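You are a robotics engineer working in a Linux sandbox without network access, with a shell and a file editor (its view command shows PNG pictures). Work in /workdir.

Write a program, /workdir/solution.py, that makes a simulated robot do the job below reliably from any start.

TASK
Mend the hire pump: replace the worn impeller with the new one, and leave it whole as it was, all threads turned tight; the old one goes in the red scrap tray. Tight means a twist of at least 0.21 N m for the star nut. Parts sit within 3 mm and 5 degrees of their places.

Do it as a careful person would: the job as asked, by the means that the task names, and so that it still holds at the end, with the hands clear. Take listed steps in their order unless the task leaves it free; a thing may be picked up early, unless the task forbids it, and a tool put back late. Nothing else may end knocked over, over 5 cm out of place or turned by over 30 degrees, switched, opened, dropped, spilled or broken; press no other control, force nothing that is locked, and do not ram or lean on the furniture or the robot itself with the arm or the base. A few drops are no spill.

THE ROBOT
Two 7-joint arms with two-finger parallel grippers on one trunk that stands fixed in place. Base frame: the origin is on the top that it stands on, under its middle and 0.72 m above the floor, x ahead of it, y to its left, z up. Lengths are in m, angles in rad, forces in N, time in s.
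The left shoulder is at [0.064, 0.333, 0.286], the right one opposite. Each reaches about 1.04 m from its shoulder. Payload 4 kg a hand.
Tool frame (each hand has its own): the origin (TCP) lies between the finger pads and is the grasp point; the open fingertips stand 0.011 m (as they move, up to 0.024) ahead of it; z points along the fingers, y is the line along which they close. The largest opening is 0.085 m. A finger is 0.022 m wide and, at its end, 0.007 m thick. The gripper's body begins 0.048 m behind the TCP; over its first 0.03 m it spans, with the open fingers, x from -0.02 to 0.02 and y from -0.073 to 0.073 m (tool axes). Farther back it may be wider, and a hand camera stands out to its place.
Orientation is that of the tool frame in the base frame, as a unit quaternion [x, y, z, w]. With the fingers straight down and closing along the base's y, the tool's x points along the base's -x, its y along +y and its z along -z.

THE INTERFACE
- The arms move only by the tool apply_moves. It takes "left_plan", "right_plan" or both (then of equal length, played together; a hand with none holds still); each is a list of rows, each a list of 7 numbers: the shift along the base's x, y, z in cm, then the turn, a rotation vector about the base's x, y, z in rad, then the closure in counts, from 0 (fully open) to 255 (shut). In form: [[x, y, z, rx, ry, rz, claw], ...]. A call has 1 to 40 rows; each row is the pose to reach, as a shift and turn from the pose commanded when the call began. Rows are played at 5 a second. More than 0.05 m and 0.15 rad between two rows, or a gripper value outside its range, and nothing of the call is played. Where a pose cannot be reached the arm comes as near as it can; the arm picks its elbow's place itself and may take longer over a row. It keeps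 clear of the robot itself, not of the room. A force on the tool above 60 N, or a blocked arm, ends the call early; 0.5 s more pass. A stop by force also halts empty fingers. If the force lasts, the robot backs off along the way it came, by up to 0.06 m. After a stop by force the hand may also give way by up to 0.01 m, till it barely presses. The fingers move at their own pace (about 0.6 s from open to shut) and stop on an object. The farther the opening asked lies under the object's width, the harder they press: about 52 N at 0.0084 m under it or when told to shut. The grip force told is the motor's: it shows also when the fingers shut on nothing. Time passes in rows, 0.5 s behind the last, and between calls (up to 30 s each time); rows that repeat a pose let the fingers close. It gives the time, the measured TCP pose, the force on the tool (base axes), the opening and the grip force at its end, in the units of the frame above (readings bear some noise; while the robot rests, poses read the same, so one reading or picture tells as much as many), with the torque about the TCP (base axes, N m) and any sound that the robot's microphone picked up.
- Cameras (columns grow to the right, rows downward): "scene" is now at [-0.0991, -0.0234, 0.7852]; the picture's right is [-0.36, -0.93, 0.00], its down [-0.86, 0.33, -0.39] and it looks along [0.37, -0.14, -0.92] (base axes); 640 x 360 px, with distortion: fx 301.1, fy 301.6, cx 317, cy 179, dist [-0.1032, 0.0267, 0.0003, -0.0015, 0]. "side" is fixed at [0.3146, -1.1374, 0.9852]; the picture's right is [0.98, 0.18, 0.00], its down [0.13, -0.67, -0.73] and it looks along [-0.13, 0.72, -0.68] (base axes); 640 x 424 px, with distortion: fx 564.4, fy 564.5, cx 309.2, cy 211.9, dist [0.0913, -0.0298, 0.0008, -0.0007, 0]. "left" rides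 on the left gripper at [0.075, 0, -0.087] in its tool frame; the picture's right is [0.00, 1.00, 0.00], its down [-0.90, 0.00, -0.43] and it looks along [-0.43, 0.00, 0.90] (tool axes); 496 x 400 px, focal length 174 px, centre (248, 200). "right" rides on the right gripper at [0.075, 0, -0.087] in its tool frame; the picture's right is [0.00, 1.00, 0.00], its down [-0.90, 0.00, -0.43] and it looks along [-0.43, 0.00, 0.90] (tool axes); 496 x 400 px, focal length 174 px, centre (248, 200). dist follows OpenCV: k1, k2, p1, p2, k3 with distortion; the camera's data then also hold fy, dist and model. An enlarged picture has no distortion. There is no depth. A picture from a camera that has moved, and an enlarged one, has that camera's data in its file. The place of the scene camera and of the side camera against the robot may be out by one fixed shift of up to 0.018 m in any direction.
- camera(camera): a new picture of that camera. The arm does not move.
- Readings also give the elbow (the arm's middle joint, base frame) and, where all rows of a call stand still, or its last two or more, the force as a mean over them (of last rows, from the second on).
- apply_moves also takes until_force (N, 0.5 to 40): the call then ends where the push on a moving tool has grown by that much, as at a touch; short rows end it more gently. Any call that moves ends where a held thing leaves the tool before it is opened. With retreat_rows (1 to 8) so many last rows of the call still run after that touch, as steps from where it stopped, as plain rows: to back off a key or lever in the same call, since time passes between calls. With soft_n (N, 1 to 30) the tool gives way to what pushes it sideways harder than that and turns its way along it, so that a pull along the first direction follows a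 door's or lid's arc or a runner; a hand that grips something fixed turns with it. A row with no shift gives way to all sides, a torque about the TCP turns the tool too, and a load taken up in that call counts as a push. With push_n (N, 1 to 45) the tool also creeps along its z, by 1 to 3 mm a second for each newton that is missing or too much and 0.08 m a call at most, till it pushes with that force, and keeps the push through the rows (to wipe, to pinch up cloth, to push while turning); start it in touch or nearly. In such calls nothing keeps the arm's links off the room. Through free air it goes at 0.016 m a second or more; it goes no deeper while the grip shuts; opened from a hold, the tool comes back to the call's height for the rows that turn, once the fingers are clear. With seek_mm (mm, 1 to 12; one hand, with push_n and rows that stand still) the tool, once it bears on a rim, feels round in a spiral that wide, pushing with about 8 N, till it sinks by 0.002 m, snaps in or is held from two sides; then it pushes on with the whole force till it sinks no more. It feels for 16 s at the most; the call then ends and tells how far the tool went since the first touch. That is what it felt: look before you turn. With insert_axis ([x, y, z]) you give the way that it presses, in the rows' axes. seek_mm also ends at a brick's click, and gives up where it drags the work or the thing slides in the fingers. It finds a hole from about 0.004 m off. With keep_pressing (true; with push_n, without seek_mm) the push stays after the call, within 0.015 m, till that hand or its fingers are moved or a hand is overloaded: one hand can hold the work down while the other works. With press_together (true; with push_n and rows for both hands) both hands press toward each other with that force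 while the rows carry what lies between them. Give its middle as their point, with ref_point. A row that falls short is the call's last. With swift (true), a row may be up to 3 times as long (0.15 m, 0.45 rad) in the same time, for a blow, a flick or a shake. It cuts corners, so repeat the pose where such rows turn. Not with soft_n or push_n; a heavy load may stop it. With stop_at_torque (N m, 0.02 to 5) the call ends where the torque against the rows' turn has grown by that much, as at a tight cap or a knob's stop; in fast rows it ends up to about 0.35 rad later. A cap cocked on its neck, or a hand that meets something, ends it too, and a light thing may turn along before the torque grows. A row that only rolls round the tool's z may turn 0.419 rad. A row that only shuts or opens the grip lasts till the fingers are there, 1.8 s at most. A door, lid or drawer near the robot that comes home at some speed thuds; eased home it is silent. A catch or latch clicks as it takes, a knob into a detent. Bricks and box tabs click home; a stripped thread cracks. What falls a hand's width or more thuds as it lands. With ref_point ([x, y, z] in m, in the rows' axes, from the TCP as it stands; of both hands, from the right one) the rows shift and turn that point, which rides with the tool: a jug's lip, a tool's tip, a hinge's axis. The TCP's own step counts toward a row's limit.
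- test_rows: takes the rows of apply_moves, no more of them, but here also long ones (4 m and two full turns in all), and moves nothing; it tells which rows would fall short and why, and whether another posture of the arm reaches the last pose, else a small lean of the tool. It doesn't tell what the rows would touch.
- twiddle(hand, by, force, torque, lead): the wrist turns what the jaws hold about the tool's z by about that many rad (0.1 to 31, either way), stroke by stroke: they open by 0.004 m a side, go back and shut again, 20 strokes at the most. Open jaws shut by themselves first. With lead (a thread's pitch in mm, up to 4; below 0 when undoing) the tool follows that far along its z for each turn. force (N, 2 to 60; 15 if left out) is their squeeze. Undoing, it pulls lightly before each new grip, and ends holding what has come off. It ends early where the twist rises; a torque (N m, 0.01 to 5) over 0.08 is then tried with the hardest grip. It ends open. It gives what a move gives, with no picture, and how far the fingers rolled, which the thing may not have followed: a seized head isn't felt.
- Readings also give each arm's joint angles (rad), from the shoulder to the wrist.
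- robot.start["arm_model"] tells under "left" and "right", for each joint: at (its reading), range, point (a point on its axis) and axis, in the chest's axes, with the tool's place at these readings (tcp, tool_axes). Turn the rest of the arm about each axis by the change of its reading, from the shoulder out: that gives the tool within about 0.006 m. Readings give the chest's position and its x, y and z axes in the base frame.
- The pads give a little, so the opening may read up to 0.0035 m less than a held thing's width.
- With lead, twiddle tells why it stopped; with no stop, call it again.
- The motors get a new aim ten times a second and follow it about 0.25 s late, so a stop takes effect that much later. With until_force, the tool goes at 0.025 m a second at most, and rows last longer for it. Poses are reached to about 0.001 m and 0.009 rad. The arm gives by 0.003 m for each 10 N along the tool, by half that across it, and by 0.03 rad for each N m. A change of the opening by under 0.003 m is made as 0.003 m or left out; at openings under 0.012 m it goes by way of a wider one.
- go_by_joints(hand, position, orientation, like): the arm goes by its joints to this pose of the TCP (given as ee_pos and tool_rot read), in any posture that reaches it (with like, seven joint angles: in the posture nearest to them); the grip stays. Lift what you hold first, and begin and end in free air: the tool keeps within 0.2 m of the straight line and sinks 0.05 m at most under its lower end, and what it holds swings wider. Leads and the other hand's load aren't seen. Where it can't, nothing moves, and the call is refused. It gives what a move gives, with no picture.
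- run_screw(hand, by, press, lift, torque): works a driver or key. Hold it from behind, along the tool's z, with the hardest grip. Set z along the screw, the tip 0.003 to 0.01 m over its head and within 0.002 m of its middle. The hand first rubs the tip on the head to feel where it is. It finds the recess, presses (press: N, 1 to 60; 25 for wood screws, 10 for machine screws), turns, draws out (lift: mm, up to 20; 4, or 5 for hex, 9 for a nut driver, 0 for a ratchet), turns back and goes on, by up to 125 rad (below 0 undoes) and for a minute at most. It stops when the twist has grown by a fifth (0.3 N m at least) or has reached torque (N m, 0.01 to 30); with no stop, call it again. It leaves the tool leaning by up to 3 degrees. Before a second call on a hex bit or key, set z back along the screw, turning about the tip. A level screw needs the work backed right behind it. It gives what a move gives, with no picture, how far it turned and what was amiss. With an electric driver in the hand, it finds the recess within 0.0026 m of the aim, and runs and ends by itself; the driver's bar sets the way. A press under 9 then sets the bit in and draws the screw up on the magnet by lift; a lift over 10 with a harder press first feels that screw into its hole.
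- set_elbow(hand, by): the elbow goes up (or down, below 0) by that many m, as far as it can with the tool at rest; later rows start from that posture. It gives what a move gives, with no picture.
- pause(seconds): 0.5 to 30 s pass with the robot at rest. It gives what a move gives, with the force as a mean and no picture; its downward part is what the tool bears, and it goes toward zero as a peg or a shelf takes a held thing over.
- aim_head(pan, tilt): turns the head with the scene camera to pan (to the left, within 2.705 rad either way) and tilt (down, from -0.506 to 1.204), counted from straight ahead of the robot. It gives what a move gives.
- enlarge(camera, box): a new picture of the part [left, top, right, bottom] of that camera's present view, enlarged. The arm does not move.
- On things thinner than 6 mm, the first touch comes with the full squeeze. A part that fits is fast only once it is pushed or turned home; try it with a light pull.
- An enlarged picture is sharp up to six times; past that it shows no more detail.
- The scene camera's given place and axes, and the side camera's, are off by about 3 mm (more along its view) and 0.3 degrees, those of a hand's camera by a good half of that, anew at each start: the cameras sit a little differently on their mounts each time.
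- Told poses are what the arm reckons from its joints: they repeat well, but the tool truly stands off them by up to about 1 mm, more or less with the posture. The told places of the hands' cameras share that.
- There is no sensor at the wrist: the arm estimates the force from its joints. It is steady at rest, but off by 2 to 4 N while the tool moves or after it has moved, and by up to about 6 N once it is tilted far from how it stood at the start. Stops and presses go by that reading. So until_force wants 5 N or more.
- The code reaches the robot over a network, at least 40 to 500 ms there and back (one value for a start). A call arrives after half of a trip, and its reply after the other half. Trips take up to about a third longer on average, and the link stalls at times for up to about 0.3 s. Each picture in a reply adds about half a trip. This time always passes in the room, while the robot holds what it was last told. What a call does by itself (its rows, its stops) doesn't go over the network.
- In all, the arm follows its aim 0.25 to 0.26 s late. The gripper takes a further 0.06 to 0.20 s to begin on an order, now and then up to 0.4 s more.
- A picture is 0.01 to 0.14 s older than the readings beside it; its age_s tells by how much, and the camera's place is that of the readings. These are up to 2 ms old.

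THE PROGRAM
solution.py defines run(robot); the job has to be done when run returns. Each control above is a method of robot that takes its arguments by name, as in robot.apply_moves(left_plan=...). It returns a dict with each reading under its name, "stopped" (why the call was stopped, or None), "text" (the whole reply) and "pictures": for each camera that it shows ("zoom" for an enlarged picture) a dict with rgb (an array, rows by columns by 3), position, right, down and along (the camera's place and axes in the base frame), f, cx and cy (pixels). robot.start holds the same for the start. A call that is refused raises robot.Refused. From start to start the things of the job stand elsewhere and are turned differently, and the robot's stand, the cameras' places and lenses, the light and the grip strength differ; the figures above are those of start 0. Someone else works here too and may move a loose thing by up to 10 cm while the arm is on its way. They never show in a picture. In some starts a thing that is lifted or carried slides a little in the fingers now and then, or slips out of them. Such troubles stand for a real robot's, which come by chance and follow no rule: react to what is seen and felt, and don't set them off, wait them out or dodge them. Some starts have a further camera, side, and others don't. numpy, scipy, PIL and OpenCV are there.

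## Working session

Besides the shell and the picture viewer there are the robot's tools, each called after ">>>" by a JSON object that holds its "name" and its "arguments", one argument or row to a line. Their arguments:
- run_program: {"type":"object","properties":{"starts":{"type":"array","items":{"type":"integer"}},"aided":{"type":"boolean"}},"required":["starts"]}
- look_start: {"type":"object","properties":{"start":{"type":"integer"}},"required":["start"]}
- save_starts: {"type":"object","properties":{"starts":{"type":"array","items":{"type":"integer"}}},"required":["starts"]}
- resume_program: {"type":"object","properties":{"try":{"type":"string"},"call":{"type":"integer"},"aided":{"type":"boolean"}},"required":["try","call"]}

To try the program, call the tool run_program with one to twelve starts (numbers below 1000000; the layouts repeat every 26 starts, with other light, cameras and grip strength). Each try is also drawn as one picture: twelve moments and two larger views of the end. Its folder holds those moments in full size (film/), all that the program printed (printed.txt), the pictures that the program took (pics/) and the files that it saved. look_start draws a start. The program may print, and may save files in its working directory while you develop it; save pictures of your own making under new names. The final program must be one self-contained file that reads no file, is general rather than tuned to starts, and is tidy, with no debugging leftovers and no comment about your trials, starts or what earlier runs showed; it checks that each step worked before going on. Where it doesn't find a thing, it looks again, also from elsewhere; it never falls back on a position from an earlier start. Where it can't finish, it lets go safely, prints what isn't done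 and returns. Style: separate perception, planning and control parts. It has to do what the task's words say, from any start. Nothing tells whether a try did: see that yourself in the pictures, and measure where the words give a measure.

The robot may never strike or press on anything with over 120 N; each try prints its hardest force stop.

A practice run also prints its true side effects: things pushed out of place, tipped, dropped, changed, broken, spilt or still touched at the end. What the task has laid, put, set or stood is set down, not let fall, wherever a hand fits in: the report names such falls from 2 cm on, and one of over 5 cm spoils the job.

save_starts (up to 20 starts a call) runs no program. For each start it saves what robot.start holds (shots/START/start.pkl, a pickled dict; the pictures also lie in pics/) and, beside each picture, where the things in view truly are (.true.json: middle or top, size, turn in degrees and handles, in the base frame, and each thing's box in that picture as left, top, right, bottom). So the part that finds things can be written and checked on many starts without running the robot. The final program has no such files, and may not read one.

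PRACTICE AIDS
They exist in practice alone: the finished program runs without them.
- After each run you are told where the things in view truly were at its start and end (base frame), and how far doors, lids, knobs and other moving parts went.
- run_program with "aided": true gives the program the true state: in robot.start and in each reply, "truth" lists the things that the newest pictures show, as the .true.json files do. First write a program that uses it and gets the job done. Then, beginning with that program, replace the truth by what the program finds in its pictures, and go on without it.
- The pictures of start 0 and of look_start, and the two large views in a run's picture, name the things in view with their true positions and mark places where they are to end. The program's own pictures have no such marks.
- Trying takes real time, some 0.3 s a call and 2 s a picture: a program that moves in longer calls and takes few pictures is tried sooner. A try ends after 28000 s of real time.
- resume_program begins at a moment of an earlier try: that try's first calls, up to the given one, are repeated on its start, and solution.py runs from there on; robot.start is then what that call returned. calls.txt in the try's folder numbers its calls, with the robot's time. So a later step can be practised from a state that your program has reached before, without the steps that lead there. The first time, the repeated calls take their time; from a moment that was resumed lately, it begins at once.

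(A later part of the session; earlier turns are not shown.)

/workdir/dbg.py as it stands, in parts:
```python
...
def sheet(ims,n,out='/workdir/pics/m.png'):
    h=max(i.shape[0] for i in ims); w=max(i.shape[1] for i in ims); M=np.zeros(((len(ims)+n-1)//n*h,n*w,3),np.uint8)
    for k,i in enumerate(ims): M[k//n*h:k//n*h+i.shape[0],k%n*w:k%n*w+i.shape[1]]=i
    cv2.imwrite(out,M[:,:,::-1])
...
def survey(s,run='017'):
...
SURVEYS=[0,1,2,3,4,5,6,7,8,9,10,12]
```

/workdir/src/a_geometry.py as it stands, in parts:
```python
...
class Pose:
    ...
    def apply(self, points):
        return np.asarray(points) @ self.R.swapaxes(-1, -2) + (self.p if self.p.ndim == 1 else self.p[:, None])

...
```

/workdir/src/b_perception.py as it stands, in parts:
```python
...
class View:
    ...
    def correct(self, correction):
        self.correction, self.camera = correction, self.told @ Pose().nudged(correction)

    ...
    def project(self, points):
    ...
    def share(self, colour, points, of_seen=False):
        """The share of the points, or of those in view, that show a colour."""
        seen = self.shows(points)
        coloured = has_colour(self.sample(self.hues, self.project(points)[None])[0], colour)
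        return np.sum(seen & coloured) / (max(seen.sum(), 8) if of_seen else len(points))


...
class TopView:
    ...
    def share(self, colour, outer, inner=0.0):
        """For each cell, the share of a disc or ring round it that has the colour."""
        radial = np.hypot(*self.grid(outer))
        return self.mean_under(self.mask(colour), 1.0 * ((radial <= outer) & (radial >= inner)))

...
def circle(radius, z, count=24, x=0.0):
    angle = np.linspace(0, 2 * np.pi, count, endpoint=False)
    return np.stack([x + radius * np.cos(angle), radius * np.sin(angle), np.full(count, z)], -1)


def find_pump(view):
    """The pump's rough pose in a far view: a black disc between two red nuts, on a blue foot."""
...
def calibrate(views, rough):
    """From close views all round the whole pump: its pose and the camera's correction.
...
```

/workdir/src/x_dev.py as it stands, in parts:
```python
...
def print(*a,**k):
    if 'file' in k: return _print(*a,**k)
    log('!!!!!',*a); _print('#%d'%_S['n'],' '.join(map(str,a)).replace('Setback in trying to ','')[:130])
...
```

```bash
cd /workdir && cat src/e_job.py src/x_dev.py lg.py build.py t9.py
```

```text
# =================================================================== the job

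class Job:
    """The repair, step by step. Each step begins with an empty hand and can be tried again after a setback."""
    ATTEMPTS = 5

    def __init__(self, robot):
        self.rig = Rig(robot)
        self.arms = [Arm(self.rig, name) for name in ("left", "right")]
        self.site = Site([arm.reach.shoulder for arm in self.arms])
        self.hand = Hand(self.arms[0], self.site)
        self.nuts = [Part(NUT, Pose(), Pose(), "pump") for _ in range(2)]
        self.strainer, self.wear_plate, self.worn = (Part(kind, Pose(), Pose(), "pump")
                                                     for kind in (STRAINER, WEAR_PLATE, WORN_IMPELLER))
        self.new = Part(NEW_IMPELLER, Pose(), Pose(), "lost")
        self.cover = [*self.nuts, self.strainer, self.wear_plate]
        self.first_views = [View(robot.start["pictures"][name]) for name in ("scene", "left", "right")]

    def steps(self):
        return [("find the pump", self.find_pump), ("survey the bench", self.survey),
                *[(f"take off the {part.kind.name}", partial(self.strip, part)) for part in self.cover],
                ("put the worn impeller in the scrap tray", self.scrap),
                ("fit the new impeller", partial(self.fit, self.new)),
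                ("press the new impeller home", lambda: self.hand.press_home(self.new)),
                *[(f"refit the {part.kind.name}", partial(self.fit, part)) for part in (self.wear_plate, self.strainer)],
                *[("screw a star nut tight", partial(self.screw_on, nut)) for nut in self.nuts],
                ("take the hand away", self.withdraw)]

    def run(self):
        steps = self.steps()
        for index, (name, step) in enumerate(steps):
            if not self.attempt(name, step):
                self.give_up()
                print("Not done:", "; ".join(name for name, _ in steps[index:]))
                return
        print("The pump has its new impeller and is whole and tight; the worn one lies in the scrap tray.")

    def attempt(self, name, step):
        setback = None
        for _ in range(self.ATTEMPTS):
            try:
                if setback:
                    self.hand.recover(setback)
                step()
                return True
            except Setback as error:
                setback = error
                print(f"Setback in trying to {name}: {error}")
        return False

    def give_up(self):
        """Lets go of what the hand holds, without letting it fall, and takes the hand away."""
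        try:
            self.hand.recover(None)
            self.withdraw()
        except Setback as error:
            print(f"The hand could not be cleared: {error}")

    def rest(self, arm):
        """Takes an arm up and out to its own side."""
        arm.move(arm.aim.raised(max(0.4 - arm.aim.p[2], 0)))
        outward = 1.35 * np.sign(arm.reach.shoulder[1])
        arm.move(tool_pose(arm.reach.shoulder + (0.31 * np.cos(outward), 0.31 * np.sin(outward), 0.15), outward))

    def find_pump(self):
        """Finds the pump from the head, and chooses the arm that can work on it."""
        for arm in self.arms:
            self.rest(arm)
        views = chain(self.first_views[:1], map(self.rig.look, (0, -1, 1)))
        self.site.pump = pump = next(filter(None, map(find_pump, views)), None)
        if pump is None:
            raise Setback("the pump is not to be seen")
        studs = pump.apply([(-STUD_X, 0, 0), (STUD_X, 0, 0)])
        spans = [np.linalg.norm((studs - arm.reach.shoulder)[:, :2], axis=1) for arm in self.arms]
        worker = int(np.argmin([np.maximum(abs(span - 0.455).max(), 0.2) for span in spans]))
        self.hand, self.site.idle_arm = Hand(self.arms[worker], self.site), self.arms[1 - worker].links

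    def survey(self):
        """Maps the bench, measures the pump and calibrates the hand's camera on it."""
        site, hand, arm = self.site, self.hand, self.hand.arm
        pan = np.arctan2(site.pump.p[1], site.pump.p[0] + 0.1)
        far = [self.rig.look(pan + side) for side in (-1.2, 1.2, 0)]
        others = [idle.look() for idle in self.arms if idle is not arm] + self.first_views
        near = [hand.look_from(place, 1.5 * (-1) ** index) for index, place in enumerate(hand.planner.tour())]
        site.bench = Bench(far + near + others, site.blocks(), site.pump)
        close = []
        for roll, z in ((-2.1, 0.27), (-0.7, 0.25), (0.7, 0.27), (2.1, 0.25)):
            direction = arm.reach.swing(site.pump.p) + roll
            hand.travel(hand.planner.clear_above(tool_pose(site.pump.p + z * UP, direction) @ Pose((-0.03, 0, 0))))
            near.append(arm.look())
            close.append(arm.look(site.pump.apply(circle(0.1, 0.15))))
        measured = calibrate(close, site.pump)
        if measured is None:
            raise Setback("the close views do not bear the pump out")
        shift = measured[0].p - fit(PUMP_LID, far[-1:], site.pump, (0.008, 0.008, 0))[0].p
        site.pump, arm.correction = measured
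        for view in far + self.first_views[:1]:
            view.correct(np.array([*shift @ view.told.R, 0, 0, 0]))
        for view in near:
            view.correct(arm.correction)
        self.place_parts(far[-1:] + near)
        site.bench = Bench(far + near + others, site.blocks(), site.pump)

    def place_parts(self, views):
        site = self.site
        for part in (self.strainer, self.wear_plate, self.worn, self.new):
            part.pose = part.home = site.pump.raised(part.kind.seat)
        for nut, side in zip(self.nuts, (-1, 1)):
            nut.pose = nut.home = site.pump @ Pose((side * STUD_X, 0, NUT.seat))
        site.parts = [*self.cover, self.worn, self.new]
        site.tray = find_tray(views, site.pump.p, 0.5)
        if site.tray is None:
            raise Setback("the scrap tray is not to be seen")
        sightings = (locate(NEW_IMPELLER, view, site.pump.p, 0.6) for view in views)
        found = next(filter(None, sightings), None)
        if found:
            self.new.pose, self.new.where = found[0], "bench"
        else:
            self.hand.find(self.new)

    def strip(self, part):
        """Takes a part of the cover off the pump and parks it on the bench."""
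        if part.where == "lost":
            self.hand.find(part)
        if part.where == "pump":
            spot = self.hand.planner.parking([other for other in self.cover if other.where == "pump"])[part]
            if part.kind is NUT:
                self.hand.unscrew(part)
                spot = self.hand.planner.best_hold(part, self.hand.grip, [spot])[0]
            else:
                spot = self.hand.take(part, [spot])
            self.hand.put_down(spot)

    def tray_spots(self):
        return [self.site.tray @ Pose((x, 0, TRAY_FLOOR)) for x in (0, -0.018, 0.018)]

    def scrap(self):
        hand = self.hand
        target = hand.take(self.worn, self.tray_spots())
        hand.travel(target.raised(0.1) @ hand.grip)
        self.site.tray = find_tray([hand.arm.look()], self.site.tray.p, 0.15) or self.site.tray
        hand.put_down(hand.planner.best_hold(self.worn, hand.grip, self.tray_spots())[0], "tray")

    def fit(self, part):
        self.hand.insert(self.hand.take(part, [part.home]))
        self.hand.check_seat(self.hand.release("pump", part.kind.seat))

    def screw_on(self, nut):
        if nut.where != "pump":
            self.hand.start_nut(nut)
        self.hand.tighten(nut)

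    def withdraw(self):
        self.hand.look_from(self.site.pump.p + 0.36 * UP)


def run(robot):
    Job(robot).run()
import pickle, time, traceback
_LOG=[None]; _S={'n':0,'T':{},'t0':time.time(),'job':None,'k':0,'ims':[]}
def log(*a):
    if _LOG[0] is None: _LOG[0]=open('log.txt','w')
    print(*a,file=_LOG[0],flush=True)
def _f(a,n=1): return '['+' '.join('%.*f'%(n,x) for x in a)+']'
def _ps(p): return 'None' if p is None else '(%.1f %.1f %.1f y%.1f t%.1f)'%(*(p.p*1000),np.degrees(p.yaw),np.degrees(p.tilt))
_call=Rig.call
def _logged(self,c,**k):
    _S['n']+=1
    r=_call(self,c,**k)
    opt={a:b for a,b in k.items() if not a.endswith('_plan')}
    if 'left_ee_pos' in r and c!='aim_head':
        h=k.get('hand') or ('right' if 'right_plan' in k else 'left'); rows=k.get(h+'_plan',[[0]*7])
        T=Pose(r[h+'_ee_pos'],Rotation.from_quat(r[h+'_tool_rot']).as_matrix())
        extra=[l[:150] for l in r['text'].split('\n') if not l.startswith(('left_','right_','chest','head','clock','left joints','right joints','stopped'))]
        log('#%d'%_S['n'],h[0],'t%.0f'%r['clock'],c if c!='apply_moves' else '%dr'%len(rows),_f(np.array(rows[-1][:3])*10),'%.2f'%rows[-1][5],rows[-1][6],opt or '','->',_f(T.p*1000),'h%.1f'%np.degrees(wrap(heading(T))),'l%.1f'%np.degrees(np.arccos(min(1,-T.R[2,2]))),'F',_f(r[h+'_force']),'M',_f(r[h+'_moment'],2),'w%.1f'%(r[h+'_width']*1000),'q',_f(r[h+'_joint angles']),(r['stopped'] or '').replace('stopped in ','')[:75],extra or '')
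    else: log('#%d'%_S['n'],c,r['text'][:200] if c=='test_rows' else k.get('box',''))
    if r.get('pictures') and 'truth' in r:
        _S['truth']=r['truth']
        for t in r['truth']:
            if t['name'] in('scrap',): continue
            key=(t['name'],tuple(t.get('centre',t.get('top'))),t['yaw'],t.get('tilt'))
            if key not in _S['T']: _S['T'][key]=1; log('      T',*key,t.get('foot_top_z'))
    return r
Rig.call=_logged
def _overlay(view,shape,pose,text):
    k=2; im=cv2.resize(view.rgb,None,fx=k,fy=k,interpolation=cv2.INTER_CUBIC)
    keep=shape.visible_from(pose.inverse().apply(view.camera.p))&view.shows(pose.apply(shape.points))
    for u in view.project(pose.apply(shape.points[keep])): cv2.circle(im,tuple(int(x) for x in np.rint(((u+0.5)*k-0.5)*16)),18,(0,255,0),-1,cv2.LINE_AA,4)
    im=cv2.resize(im,(496,400),interpolation=cv2.INTER_AREA); cv2.putText(im,text,(4,16),0,0.5,(255,0,255),1)
    cv2.imwrite('fit_%03d_%d.jpg'%(_S['n'],_S['k']),im[:,:,::-1]); _S['k']+=1
_fit=fit
def fit(*a,**k):
    r=_fit(*a,**k); _S['fit']=r; return r
_measure=measure; _REC=[]
def _slim(v):
    v=copy(v); v.__dict__.pop('hues',None); v.__dict__.pop('tone',None); return {k:((x.p,x.R) if isinstance(x,Pose) else x) for k,x in v.__dict__.items()}
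def measure(kind,views,guess,*a,**k):
    r=_measure(kind,views,guess,*a,**k); pose,sup=_S['fit']
    col=max(v.share(kind.colour,pose.apply(np.vstack([circle(s*kind.disc[0],kind.disc[1]) for s in(.55,.8)])),of_seen=True) for v in views)
    if views[0].focal[0]>180 and views[0].distortion is None or not guess.p.any():
        text='%s %s d%s sup %.2f col %.2f %s'%('held' if not guess.p.any() else 'seen',kind.name,_ps(Pose(pose.p-guess.p,pose.R@guess.R.T)),sup,col,'ok' if r else 'FAIL')
        log('      M',text); _overlay(views[0],kind.shape,pose,text.replace(kind.name,''))
        pickle.dump((kind.name,_slim(views[0]),(guess.p,guess.R),a,k,_S.get('truth')),open('m_%03d.pkl'%_S['n'],'wb'))
    else: log('      L',kind.name,_ps(pose),'sup %.2f col %.2f'%(sup,col),'ok' if r else '')
    return r
def _trace(cls,name,after=None):
    fn=getattr(cls,name)
    def w(self,*a,**k):
        log('  >',name,*[x.kind.name if isinstance(x,Part) else _ps(x) if isinstance(x,Pose) else x if isinstance(x,(str,float,Exception)) else '' for x in a])
        r=fn(self,*a,**k)
        if after: log('  <',name,after(self,r,*a))
        return r
    setattr(cls,name,w)
for n in('take','put_down','insert','press_home','unscrew','start_nut','tighten','recover','release'): _trace(Hand,n)
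_trace(Hand,'check_hold',lambda s,r:_ps(s.held_pose)); _trace(Hand,'sight',lambda s,r,p,*a:_ps(p.pose)); _trace(Hand,'find',lambda s,r,p:_ps(p.pose)); _trace(Hand,'settle',lambda s,r,t:'%.1f'%(r*1000))
_trace(Job,'survey',lambda s,r:(_ps(s.site.pump),_f(s.hand.arm.correction*1000),_ps(s.site.tray),_ps(s.new.pose)))
_attempt=Job.attempt
def _att(self,name,step):
    log('=====',name,'real %.0f'%(time.time()-_S['t0'])); _S['marks']=_S.get('marks',[])+[_S['n']]
    r=_attempt(self,name,step)
    if name.startswith('survey') and r:
        b=self.site.bench; pickle.dump(dict(bench=b.__dict__,pump=(self.site.pump.p,self.site.pump.R),tray=(self.site.tray.p,self.site.tray.R),new=self.new.pose.p,idle=[(x.start,x.end,x.radius) for x in self.site.idle_arm],arm=self.hand.arm.name,corr=self.hand.arm.correction),open('site.pkl','wb'))
    return r and name!=STOP_AFTER
Job.attempt=_att
_print=print
def print(*a,**k):
    if 'file' in k: return _print(*a,**k)
    log('!!!!!',*a); _print('#%d'%_S['n'],' '.join(map(str,a)).replace('Setback in trying to ','')[:130])
STOP_AFTER=None
def run(robot):
    job=Job(robot)
    try: job.run()
    except Exception: log(traceback.format_exc()); _print(traceback.format_exc()[-500:])
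    _print('clock %.0f real %.0f'%(job.rig.readings['clock'],time.time()-_S['t0']))
import sys,re
d,a,b=sys.argv[1],int(sys.argv[2]),int(sys.argv[3]); mode=sys.argv[4] if len(sys.argv)>4 else ''
n=0
for l in open(f'/workdir/runs/{d}/log.txt'):
    m=re.match(r'#(\d+) ',l)
    if m: n=int(m.group(1))
    if not a<=n<=b: continue
    if 'q' not in mode: l=re.sub(r' q \[[^]]*\]','',l)
    if 'm' not in mode: l=re.sub(r' M \[\S+ \S+ (\S+)\]',r' Mz\1',l)
    l=re.sub(r"row (\d+) \((left|right) hand\): ",r'STOP\1 ',l).replace("{'until_force': ","{uf").replace('the force on the tool changed by as much as was asked','force')
    if 's' in mode and m and 'STOP' not in l and 'heard' not in l and 'short' not in l and 'reach,' not in l: continue
    if 'S' in mode and m: continue
    print(l.rstrip()[:230])
import glob,sys
src=''.join(open(f).read() for f in sorted(glob.glob('/workdir/src/[a-e]_*.py')))
open('/workdir/core.py','w').write(src)
if len(sys.argv)>1:
    tail=''.join('\n\n'+open(f).read() for f in sys.argv[1:] if f!='final')
    open('/workdir/solution.py','w').write(src+tail)
print(len(src.splitlines()),'lines')
from dbg import *
from topview import truths
import time,sys
ims=[]
def mksite(s):
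    st,V,T=survey(s); Z=[v for v in V if v.kind=='zoom']
    rough=find_pump(V[0]); pump,nuts,c=calibrate(Z,rough)
    H=[v for v in V if v.kind=='left' and not v.first]; S=[v for v in V if v.kind=='scene' and not v.first]
    for v in H: v.correct(c)
    seen,sup=fit(PUMP_LID,[S[-1]],rough,(.008,.008,0)); sh=pump.p-seen.p
    for v in S: v.correct(np.array([*(sh@v.told.R),0,0,0]))
    class R: start=st; Refused=ValueError
    j=Job(R); j.site.pump=pump
    j.site.idle_arm=[Rod((.06,-.33,.286),(.06,-.33,.7),.055),Rod((.06,-.33,.7),(.128,-.63,.745),.055),Rod((.128,-.63,.745),(.128,-.63,.436),.09)]
    j.hand.find=lambda p:print('NOT FOUND')
    j.place_parts(nuts,H+S); j.site.bench=Bench(S+H,j.site.blocks(),pump)
    for t in truths(s): T.setdefault(t['name'],t)
    return j,T
def draw(j,T,plan,text):
    b=j.site.bench
    hgt=(b.taken*np.arange(1,b.taken.shape[2]+1)).max(-1)
    im=np.zeros(hgt.shape+(3,),np.uint8); im[b.bare]=(200,170,130); im[hgt>0]=cv2.applyColorMap((hgt*8).astype(np.uint8),cv2.COLORMAP_JET)[:,:,::-1][hgt>0]
    im[np.min([k.gap(b.points) for k in j.site.blocks()],0)<=0]=(90,90,90)
    K=3.4; im=cv2.resize(im[::-1,::-1],None,fx=K,fy=K,interpolation=cv2.INTER_NEAREST); px=lambda q:(int((.905-q[1])*100*K),int((.905-q[0])*100*K))
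    for part,P in plan.items():
        for x,r in part.kind.footprint: cv2.circle(im,px(P.apply([x,0,0])),int(r*100*K),{'star nut':(255,0,0),'strainer':(0,0,0),'wear plate':(255,255,255)}[part.kind.name],2)
    im=im[50:460,70:560].copy(); cv2.putText(im,text,(5,20),0,.6,(255,255,255),1); return im
def lean(g): return round(float(np.degrees(np.arccos(np.clip(-g.R[2,2],-1,1)))))
if __name__=='__main__':
  for s in SURVEYS:
    j,T=mksite(s); P=j.hand.planner; t0=time.time()
    print(s,'imp err',np.round((j.new.pose.p-T['new impeller']['centre'])[:2]*1000,1),end=' ')
    try: plan=P.parking(j.cover)
    except Setback as e: print(e); plan={}
    t1=time.time()
    L=[]
    for part,tg in [(p,[plan[p]]) for p in (j.strainer,j.wear_plate) if plan]+[(j.worn,j.tray_spots()),(j.new,[j.new.home])]:
        w=P.picks(part,tg); L.append((len(w),lean(w[0][1]) if w else None))
    print('t %.1f %.1f'%(t1-t0,time.time()-t1),L,'stroke',[round(np.ptp(P.stroke(n.home.p+.029*UP,.015)),1) for n in j.nuts])
    ims.append(draw(j,T,plan,str(s)))
  sheet(ims,4)
```

```bash
cd /workdir && cat > solution.py <<'EOF'
import numpy as np
def run(robot):
    def row(a,c,n=1,**k): 
        return robot.apply_moves(left_plan=[[0,0,0,0,0,a*(i+1)/n,c] for i in range(n)],**k)
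    def yaw():
        r=robot.enlarge(camera='left',box=[198,220,298,300]); return [t['yaw'] for t in r['truth'] if t['name']=='star nut' and t['centre'][2]>0.1]
    def txt(r): return [l for l in r['text'].split('\n') if not l.startswith(('left_','right_','chest','head'))], round(r['left_joint angles'][6],2), r['left_width']
    def undo():
        r=row(0,255); m0=r['left_moment'][2]; out=[]
        for k in range(14):
            r=row(0.03,255); out.append('%.2f'%(r['left_moment'][2]-m0))
        r=row(0,123); print('  undo',*out,'open %.2f'%(r['left_moment'][2]-m0),yaw())
    r=row(0,123); print('start',yaw(),txt(r))
    r=row(-1.5,123,4)
    for tq in (0.25,0.35,0.5):
        r=robot.twiddle(hand='left',by=4.0,torque=tq,lead=1); print('tw',tq,txt(r),yaw())
    undo()
    r=robot.twiddle(hand='left',by=4.0,torque=0.3,lead=1); print('tw',0.3,txt(r),yaw())
    undo()
    r=row(0,255); r=row(-1.6,255,5,stop_at_torque=0.4); print('stop',txt(r),r['left_moment']); r=row(0,123); print(yaw())
    undo()
    r=row(0,255); m0=r['left_moment'][2]; out=[]
    for k in range(40):
        r=row(-0.05,255); out.append('%.2f'%(r['left_moment'][2]-m0))
        if r['left_moment'][2]-m0>0.4: break
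    r=row(0,123); print('nip',*out,'open %.2f'%(r['left_moment'][2]-m0),yaw())
    undo()
EOF
```

```text
(no output)
```

>>> {"name": "resume_program", "arguments": {
  "try": "018_start9",
  "call": 481,
  "aided": true
}}

```text
start 9: the program ran to its end; ended at 857 s after 95 calls; force stops 0; side effects: none; picture: runs/020_start9/film.png
truly, at the start (base frame, m): wear plate middle [0.11, -0.1, 0.146], turned -90.0 degrees; strainer middle [0.11, -0.1, 0.163], turned -90.0 degrees; new impeller middle [0.257, -0.352, 0.018], turned -111.0 degrees; star nut middle [0.11, -0.022, 0.155], turned -90.0 degrees; star nut middle [0.11, -0.178, 0.155], turned -90.0 degrees; scrap top [0.1, 0.15, 0.004], turned -90.0 degrees; leaflet middle [0.462, -0.217, 0.133], turned -85.0 degrees
truly, at the end (base frame, m): wear plate middle [0.11, -0.101, 0.146], turned -90.0 degrees; strainer middle [0.109, -0.101, 0.163], turned -90.0 degrees; star nut middle [0.279, -0.22, 0.012], turned 113.0 degrees; star nut middle [0.11, -0.178, 0.155], turned -52.0 degrees; worn impeller middle [0.098, 0.133, 0.022], turned -60.0 degrees; scrap top [0.1, 0.15, 0.004], turned -90.0 degrees; leaflet middle [0.462, -0.217, 0.133], turned -85.0 degrees; red scrap tray middle [0.1, 0.15, 0.015], turned -90.0 degrees
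start [26.0] (['clock: 729.8', "left joints allow a turn about the tool's z of: [6.283, -0.175]"], -1.93, 0.0444)
tw 0.25 (['clock: 746.2', 'fingers rolled: 1.257', 'strokes: 3', 'stopped: the twist at the wrist rose to the torque asked for'], 0.35, 0.0444) [-69.0]
tw 0.35 (['clock: 760.5', 'fingers rolled: 0.524', 'strokes: 2', 'stopped: the twist at the wrist rose to the torque asked for'], 0.06, 0.0448) [-92.0]
tw 0.5 (['clock: 772.0', 'fingers rolled: 0.017', 'strokes: 2', 'stopped: the twist at the wrist rose to the torque asked for'], 0.09, 0.044) [-94.0]
  undo -0.25 -0.28 0.00 -0.25 -0.21 -0.39 0.10 -0.33 0.06 -0.17 -0.36 -0.38 -0.32 0.02 open 0.02 [-73.0]
tw 0.3 (['clock: 797.5', 'fingers rolled: 0.175', 'strokes: 2', 'stopped: the twist at the wrist rose to the torque asked for'], -0.03, 0.044) [-86.0]
  undo -0.47 -0.81 -0.73 -0.40 -0.37 -0.61 -0.43 -0.22 -0.65 -0.62 -0.62 -0.41 -0.48 -0.48 open -0.33 [-63.0]
stop (['clock: 813.9', "left joints allow a turn about the tool's z of: [3.84, -3.491]", 'stopped in row 2 (left hand): the torque grew by the amount asked; the commanded pose is now the measured one'], -0.25, 0.0288) [0.11, -0.36, -0.01]
[-75.0]
  undo 0.18 -0.25 -0.19 -0.20 0.12 -0.13 -0.07 0.02 0.03 0.24 0.35 0.12 0.23 0.11 open 0.06 [-51.0]
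nip 0.05 0.17 -0.02 0.09 0.32 -0.13 -0.25 0.29 0.42 open -0.02 [-75.0]
  undo -0.01 -0.12 0.19 0.45 0.02 0.38 0.35 0.47 0.23 0.51 0.35 0.36 0.26 0.34 open 0.36 [-52.0]
```

```bash
cd /workdir && cat dbg.py && cat topview.py | head -30 && ls runs | tr '\n' ' ' && ls runs/018_start3 | head -20 && ls runs/018_start3/pics | head -40 | tr '\n' ' '
```

```text
import json,cv2,numpy as np,pickle
import core
from core import *
np.set_printoptions(precision=4,suppress=True,linewidth=200)
MOUNT=Pose([0.0753,0,-0.0867],np.column_stack([[0,1,0],[-0.9028,0,-0.43],[-0.43,0,0.9028]]))
def loadpic(path):
    p=json.load(open(path+'.json')); p={k:(np.array(v) if isinstance(v,list) else v) for k,v in p.items()}
    p['rgb']=cv2.imread(path+'.png')[:,:,::-1].copy(); return p
def handview(path,w=0.085):
    p=loadpic(path); return View(p,camera_pose(p)@MOUNT.inverse(),w)
def overlay(view,items,k=2,crop=None,text=''):
    im=cv2.resize(view.rgb,None,fx=k,fy=k,interpolation=cv2.INTER_CUBIC)
    for shape,pose,*col in items:
        keep=shape.visible_from(pose.inverse().apply(view.camera.p))&view.shows(pose.apply(shape.points))
        for u in view.project(pose.apply(shape.points[keep])):
            cv2.circle(im,tuple(int(x) for x in np.rint(((u+0.5)*k-0.5)*16)),14,col[0] if col else (0,255,0),-1,cv2.LINE_AA,4)
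    if crop is not None:
        c=((view.project(items[0][1].p+items[0][0].height/2*UP)+0.5)*k).astype(int); h=crop//2
        im=cv2.copyMakeBorder(im,h,h,h,h,cv2.BORDER_CONSTANT); c=np.clip(c,0,np.array(im.shape[1::-1])-crop); im=im[c[1]:c[1]+crop,c[0]:c[0]+crop].copy()
    cv2.putText(im,text,(4,16),0,0.5,(255,0,255),1); return im
def sheet(ims,n,out='/workdir/pics/m.png'):
    h=max(i.shape[0] for i in ims); w=max(i.shape[1] for i in ims); M=np.zeros(((len(ims)+n-1)//n*h,n*w,3),np.uint8)
    for k,i in enumerate(ims): M[k//n*h:k//n*h+i.shape[0],k%n*w:k%n*w+i.shape[1]]=i
    cv2.imwrite(out,M[:,:,::-1])
def ps(p): return '(%.1f %.1f %.1f | yaw %.1f tilt %.1f)'%(*(p.p*1000),np.degrees(p.yaw),np.degrees(p.tilt))
def survey(s,run='017'):
    rec=pickle.load(open(f'/workdir/runs/{run}_start{s}/survey.pkl','rb')); st=rec[0][1]
    tool=lambda r,h:Pose(r[h+'_ee_pos'],Rotation.from_quat(r[h+'_tool_rot']).as_matrix())
    mounts={h:tool(st,h).inverse()@camera_pose(st['pictures'][h]) for h in('left','right')}
    out=[]; T={}
    for c,x in rec:
        rd=x.get('readings',x)
        for t in x.get('truth',[]): T[t['name']]=t
        for k,p in x['pictures'].items():
            h='left' if k=='zoom' else k
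            v=View(p,camera_pose(p)@mounts[h].inverse(),rd[h+'_width']) if h in mounts else View(p)
            v.kind=k; v.first=c=='start'; v.readings=rd; out.append(v)
    return st,out,T
SURVEYS=[0,1,2,3,4,5,6,7,8,9,10,12]
import pickle,json,glob,numpy as np,cv2,sys
def project(pic,P):
    d=P-pic['position']; x=d@pic['right']; y=d@pic['down']; z=d@pic['along']
    z=np.where(z>1e-3,z,np.nan); x=x/z; y=y/z
    if 'dist' in pic:
        k1,k2,p1,p2,k3=pic['dist']; r2=x*x+y*y; s=1+k1*r2+k2*r2*r2+k3*r2**3
        x,y=x*s+2*p1*x*y+p2*(r2+2*x*x), y*s+p1*(r2+2*y*y)+2*p2*x*y
    return np.stack([pic['f']*x+pic['cx'],pic.get('fy',pic['f'])*y+pic['cy']],-1)
def truths(s):
    th={}
    for f in sorted(glob.glob(f'shots/{s}/pics/*.true.json')):
        for t in json.load(open(f))['things']: th[(t['name'],tuple(t.get('centre',t.get('top'))))]=t
    return list(th.values())
if __name__=='__main__':
  ims=[]
  for s in map(int,sys.argv[1:]):
    d=pickle.load(open(f'shots/{s}/start.pkl','rb')); T=truths(s)
    p=[t for t in T if t['name']=='strainer'][0]; c=np.array(p['centre'][:2]); a=np.radians(p['yaw']); u=np.array([np.cos(a),np.sin(a)]); v=np.array([-u[1],u[0]])
    res=0.002; U,V=np.meshgrid(np.arange(-0.65,0.65,res),np.arange(0.6,-0.2,-res))
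    XY=c+U[...,None]*u+V[...,None]*v; P=np.dstack([XY,U*0])
    m=project(d['pictures']['scene'],P).astype(np.float32)
    im=cv2.remap(d['pictures']['scene']['rgb'],m[...,0],m[...,1],cv2.INTER_LINEAR)
    px=lambda q:(int(((np.array(q[:2])-c)@u+0.65)/res),int((0.6-(np.array(q[:2])-c)@v)/res))
    for b,col in (((0.06,0.33),(0,160,0)),((0.06,-0.33),(0,0,255))):
        for r in (0.05,0.25,0.70): cv2.circle(im,px(b),int(r/res),col,1)
    cv2.circle(im,px((0,0)),30,(0,0,0),1)
    for t in T:
        if t['name'] in('leaflet','scrap'):
            a=np.radians(t['yaw']); e=np.array([np.cos(a),np.sin(a)]); f=np.array([-e[1],e[0]]); q=np.array(t.get('centre',t.get('top'))[:2])
            cv2.polylines(im,[np.array([px(q+e*i*t['size'][0]/2+f*j*t['size'][1]/2) for i,j in((1,1),(1,-1),(-1,-1),(-1,1))])],True,(255,0,255),1)
002_start1 004_start10 005_start3 006_start3 007_start3 008_start3 009_start9 010_start9 011_start9 012_start9 013_start9 014_start9 015_start3 016_start3 017_start0 017_start1 017_start10 017_start12 017_start2 017_start3 017_start4 017_start5 017_start6 017_start7 017_start8 017_start9 018_start0 018_start3 018_start9 019_start9 020_start9 calls.txt
film
film.png
fit_097_0.jpg
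fit_102_1.jpg
fit_158_2.jpg
fit_163_3.jpg
fit_175_4.jpg
fit_180_5.jpg
log.txt
m_097.pkl
m_102.pkl
m_158.pkl
m_163.pkl
m_175.pkl
m_180.pkl
pics
printed.txt
site.pkl
solution.py
000_left.json 000_left.png 000_right.json 000_right.png 000_scene.json 000_scene.png 000_side.json 000_side.png 008_scene.json 008_scene.png 010_scene.json 010_scene.png 012_scene.json 012_scene.png 013_right.json 013_right.png 015_left.json 015_left.png 018_left.json 018_left.png 020_left.json 020_left.png 023_left.json 023_left.png 026_left.json 026_left.png 029_left.json 029_left.png 031_left.json 031_left.png 034_left.json 034_left.png 037_left.json 037_left.png 040_left.json 040_left.png 041_zoom.json 041_zoom.png 043_left.json 043_left.png 
```

View /workdir/runs/018_start3/film.png

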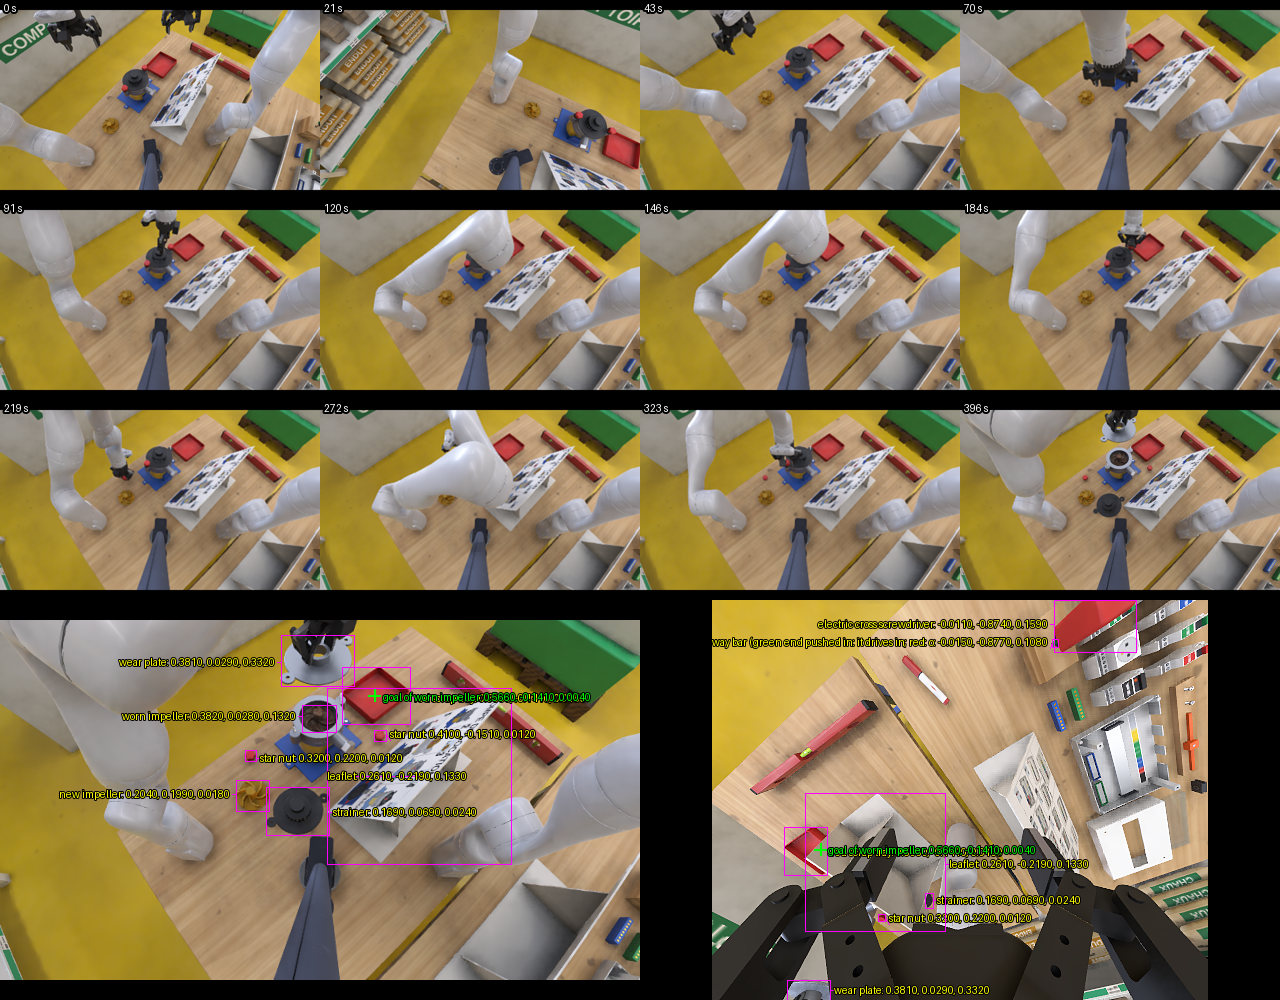

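```bash
cd /workdir && python3 build.py && cat > t11.py <<'EOF'
from dbg import *
ims=[]
for s in SURVEYS:
    st,V,T=survey(s); Z=[v for v in V if v.kind=='zoom']
    rough=find_pump(V[0]); pump,c=calibrate(Z,rough)
    H=[v for v in V if v.kind=='left' and not v.first]; S=[v for v in V if v.kind=='scene' and not v.first]
    for v in H: v.correct(c)
    pts=lambda side:np.array([(x,side*y,0.13) for x in (-0.007,0,0.007) for y in np.linspace(0.08,0.11,6)])
    print(s,'far',[[round(v.share('grey',rough.apply(pts(side))),2) for side in (1,-1)] for v in (V[0],S[-1])],'near',[round(sum(v.share('grey',pump.apply(pts(side))) for v in H[-4:]),2) for side in (1,-1)], [round(sum(v.share('wood',pump.apply(pts(side))) for v in H[-4:]),2) for side in (1,-1)])
    if s in (3,9):
        for v in H[-4:]:
            im=cv2.resize(v.rgb,None,fx=2,fy=2,interpolation=cv2.INTER_CUBIC)
            for side in (1,-1):
                for u in v.project(pump.apply(pts(side))): cv2.circle(im,tuple(int(x*2) for x in u),1,(0,255,0) if side>0 else (255,0,255),-1)
            ims.append(im[200:600,300:700])
sheet(ims,4)
EOF
python3 t11.py
```

```text
1522 lines
0 far [[np.float64(1.0), np.float64(0.0)], [np.float64(1.0), np.float64(0.0)]] near [np.float64(3.89), np.float64(0.0)] [np.float64(0.0), np.float64(3.17)]
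1 far [[np.float64(1.0), np.float64(0.0)], [np.float64(1.0), np.float64(0.0)]] near [np.float64(4.0), np.float64(0.0)] [np.float64(0.0), np.float64(3.0)]
2 far [[np.float64(1.0), np.float64(0.0)], [np.float64(1.0), np.float64(0.0)]] near [np.float64(3.94), np.float64(0.0)] [np.float64(0.0), np.float64(3.17)]
3 far [[np.float64(1.0), np.float64(0.0)], [np.float64(1.0), np.float64(0.0)]] near [np.float64(4.0), np.float64(0.0)] [np.float64(0.0), np.float64(3.33)]
4 far [[np.float64(1.0), np.float64(0.0)], [np.float64(1.0), np.float64(0.0)]] near [np.float64(3.89), np.float64(0.0)] [np.float64(0.0), np.float64(3.17)]
5 far [[np.float64(1.0), np.float64(0.0)], [np.float64(1.0), np.float64(0.0)]] near [np.float64(3.83), np.float64(0.0)] [np.float64(0.0), np.float64(3.33)]
6 far [[np.float64(1.0), np.float64(0.0)], [np.float64(1.0), np.float64(0.0)]] near [np.float64(3.67), np.float64(0.0)] [np.float64(0.0), np.float64(3.5)]
7 far [[np.float64(1.0), np.float64(0.0)], [np.float64(1.0), np.float64(0.0)]] near [np.float64(3.89), np.float64(0.0)] [np.float64(0.0), np.float64(3.5)]
8 far [[np.float64(1.0), np.float64(0.0)], [np.float64(1.0), np.float64(0.0)]] near [np.float64(3.89), np.float64(0.0)] [np.float64(0.0), np.float64(3.33)]
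9 far [[np.float64(0.0), np.float64(1.0)], [np.float64(0.17), np.float64(1.0)]] near [np.float64(0.0), np.float64(4.0)] [np.float64(2.17), np.float64(0.0)]
10 far [[np.float64(0.28), np.float64(1.0)], [np.float64(0.17), np.float64(0.94)]] near [np.float64(0.0), np.float64(3.72)] [np.float64(2.11), np.float64(0.0)]
12 far [[np.float64(1.0), np.float64(0.0)], [np.float64(1.0), np.float64(0.0)]] near [np.float64(3.72), np.float64(0.0)] [np.float64(0.0), np.float64(3.39)]
```

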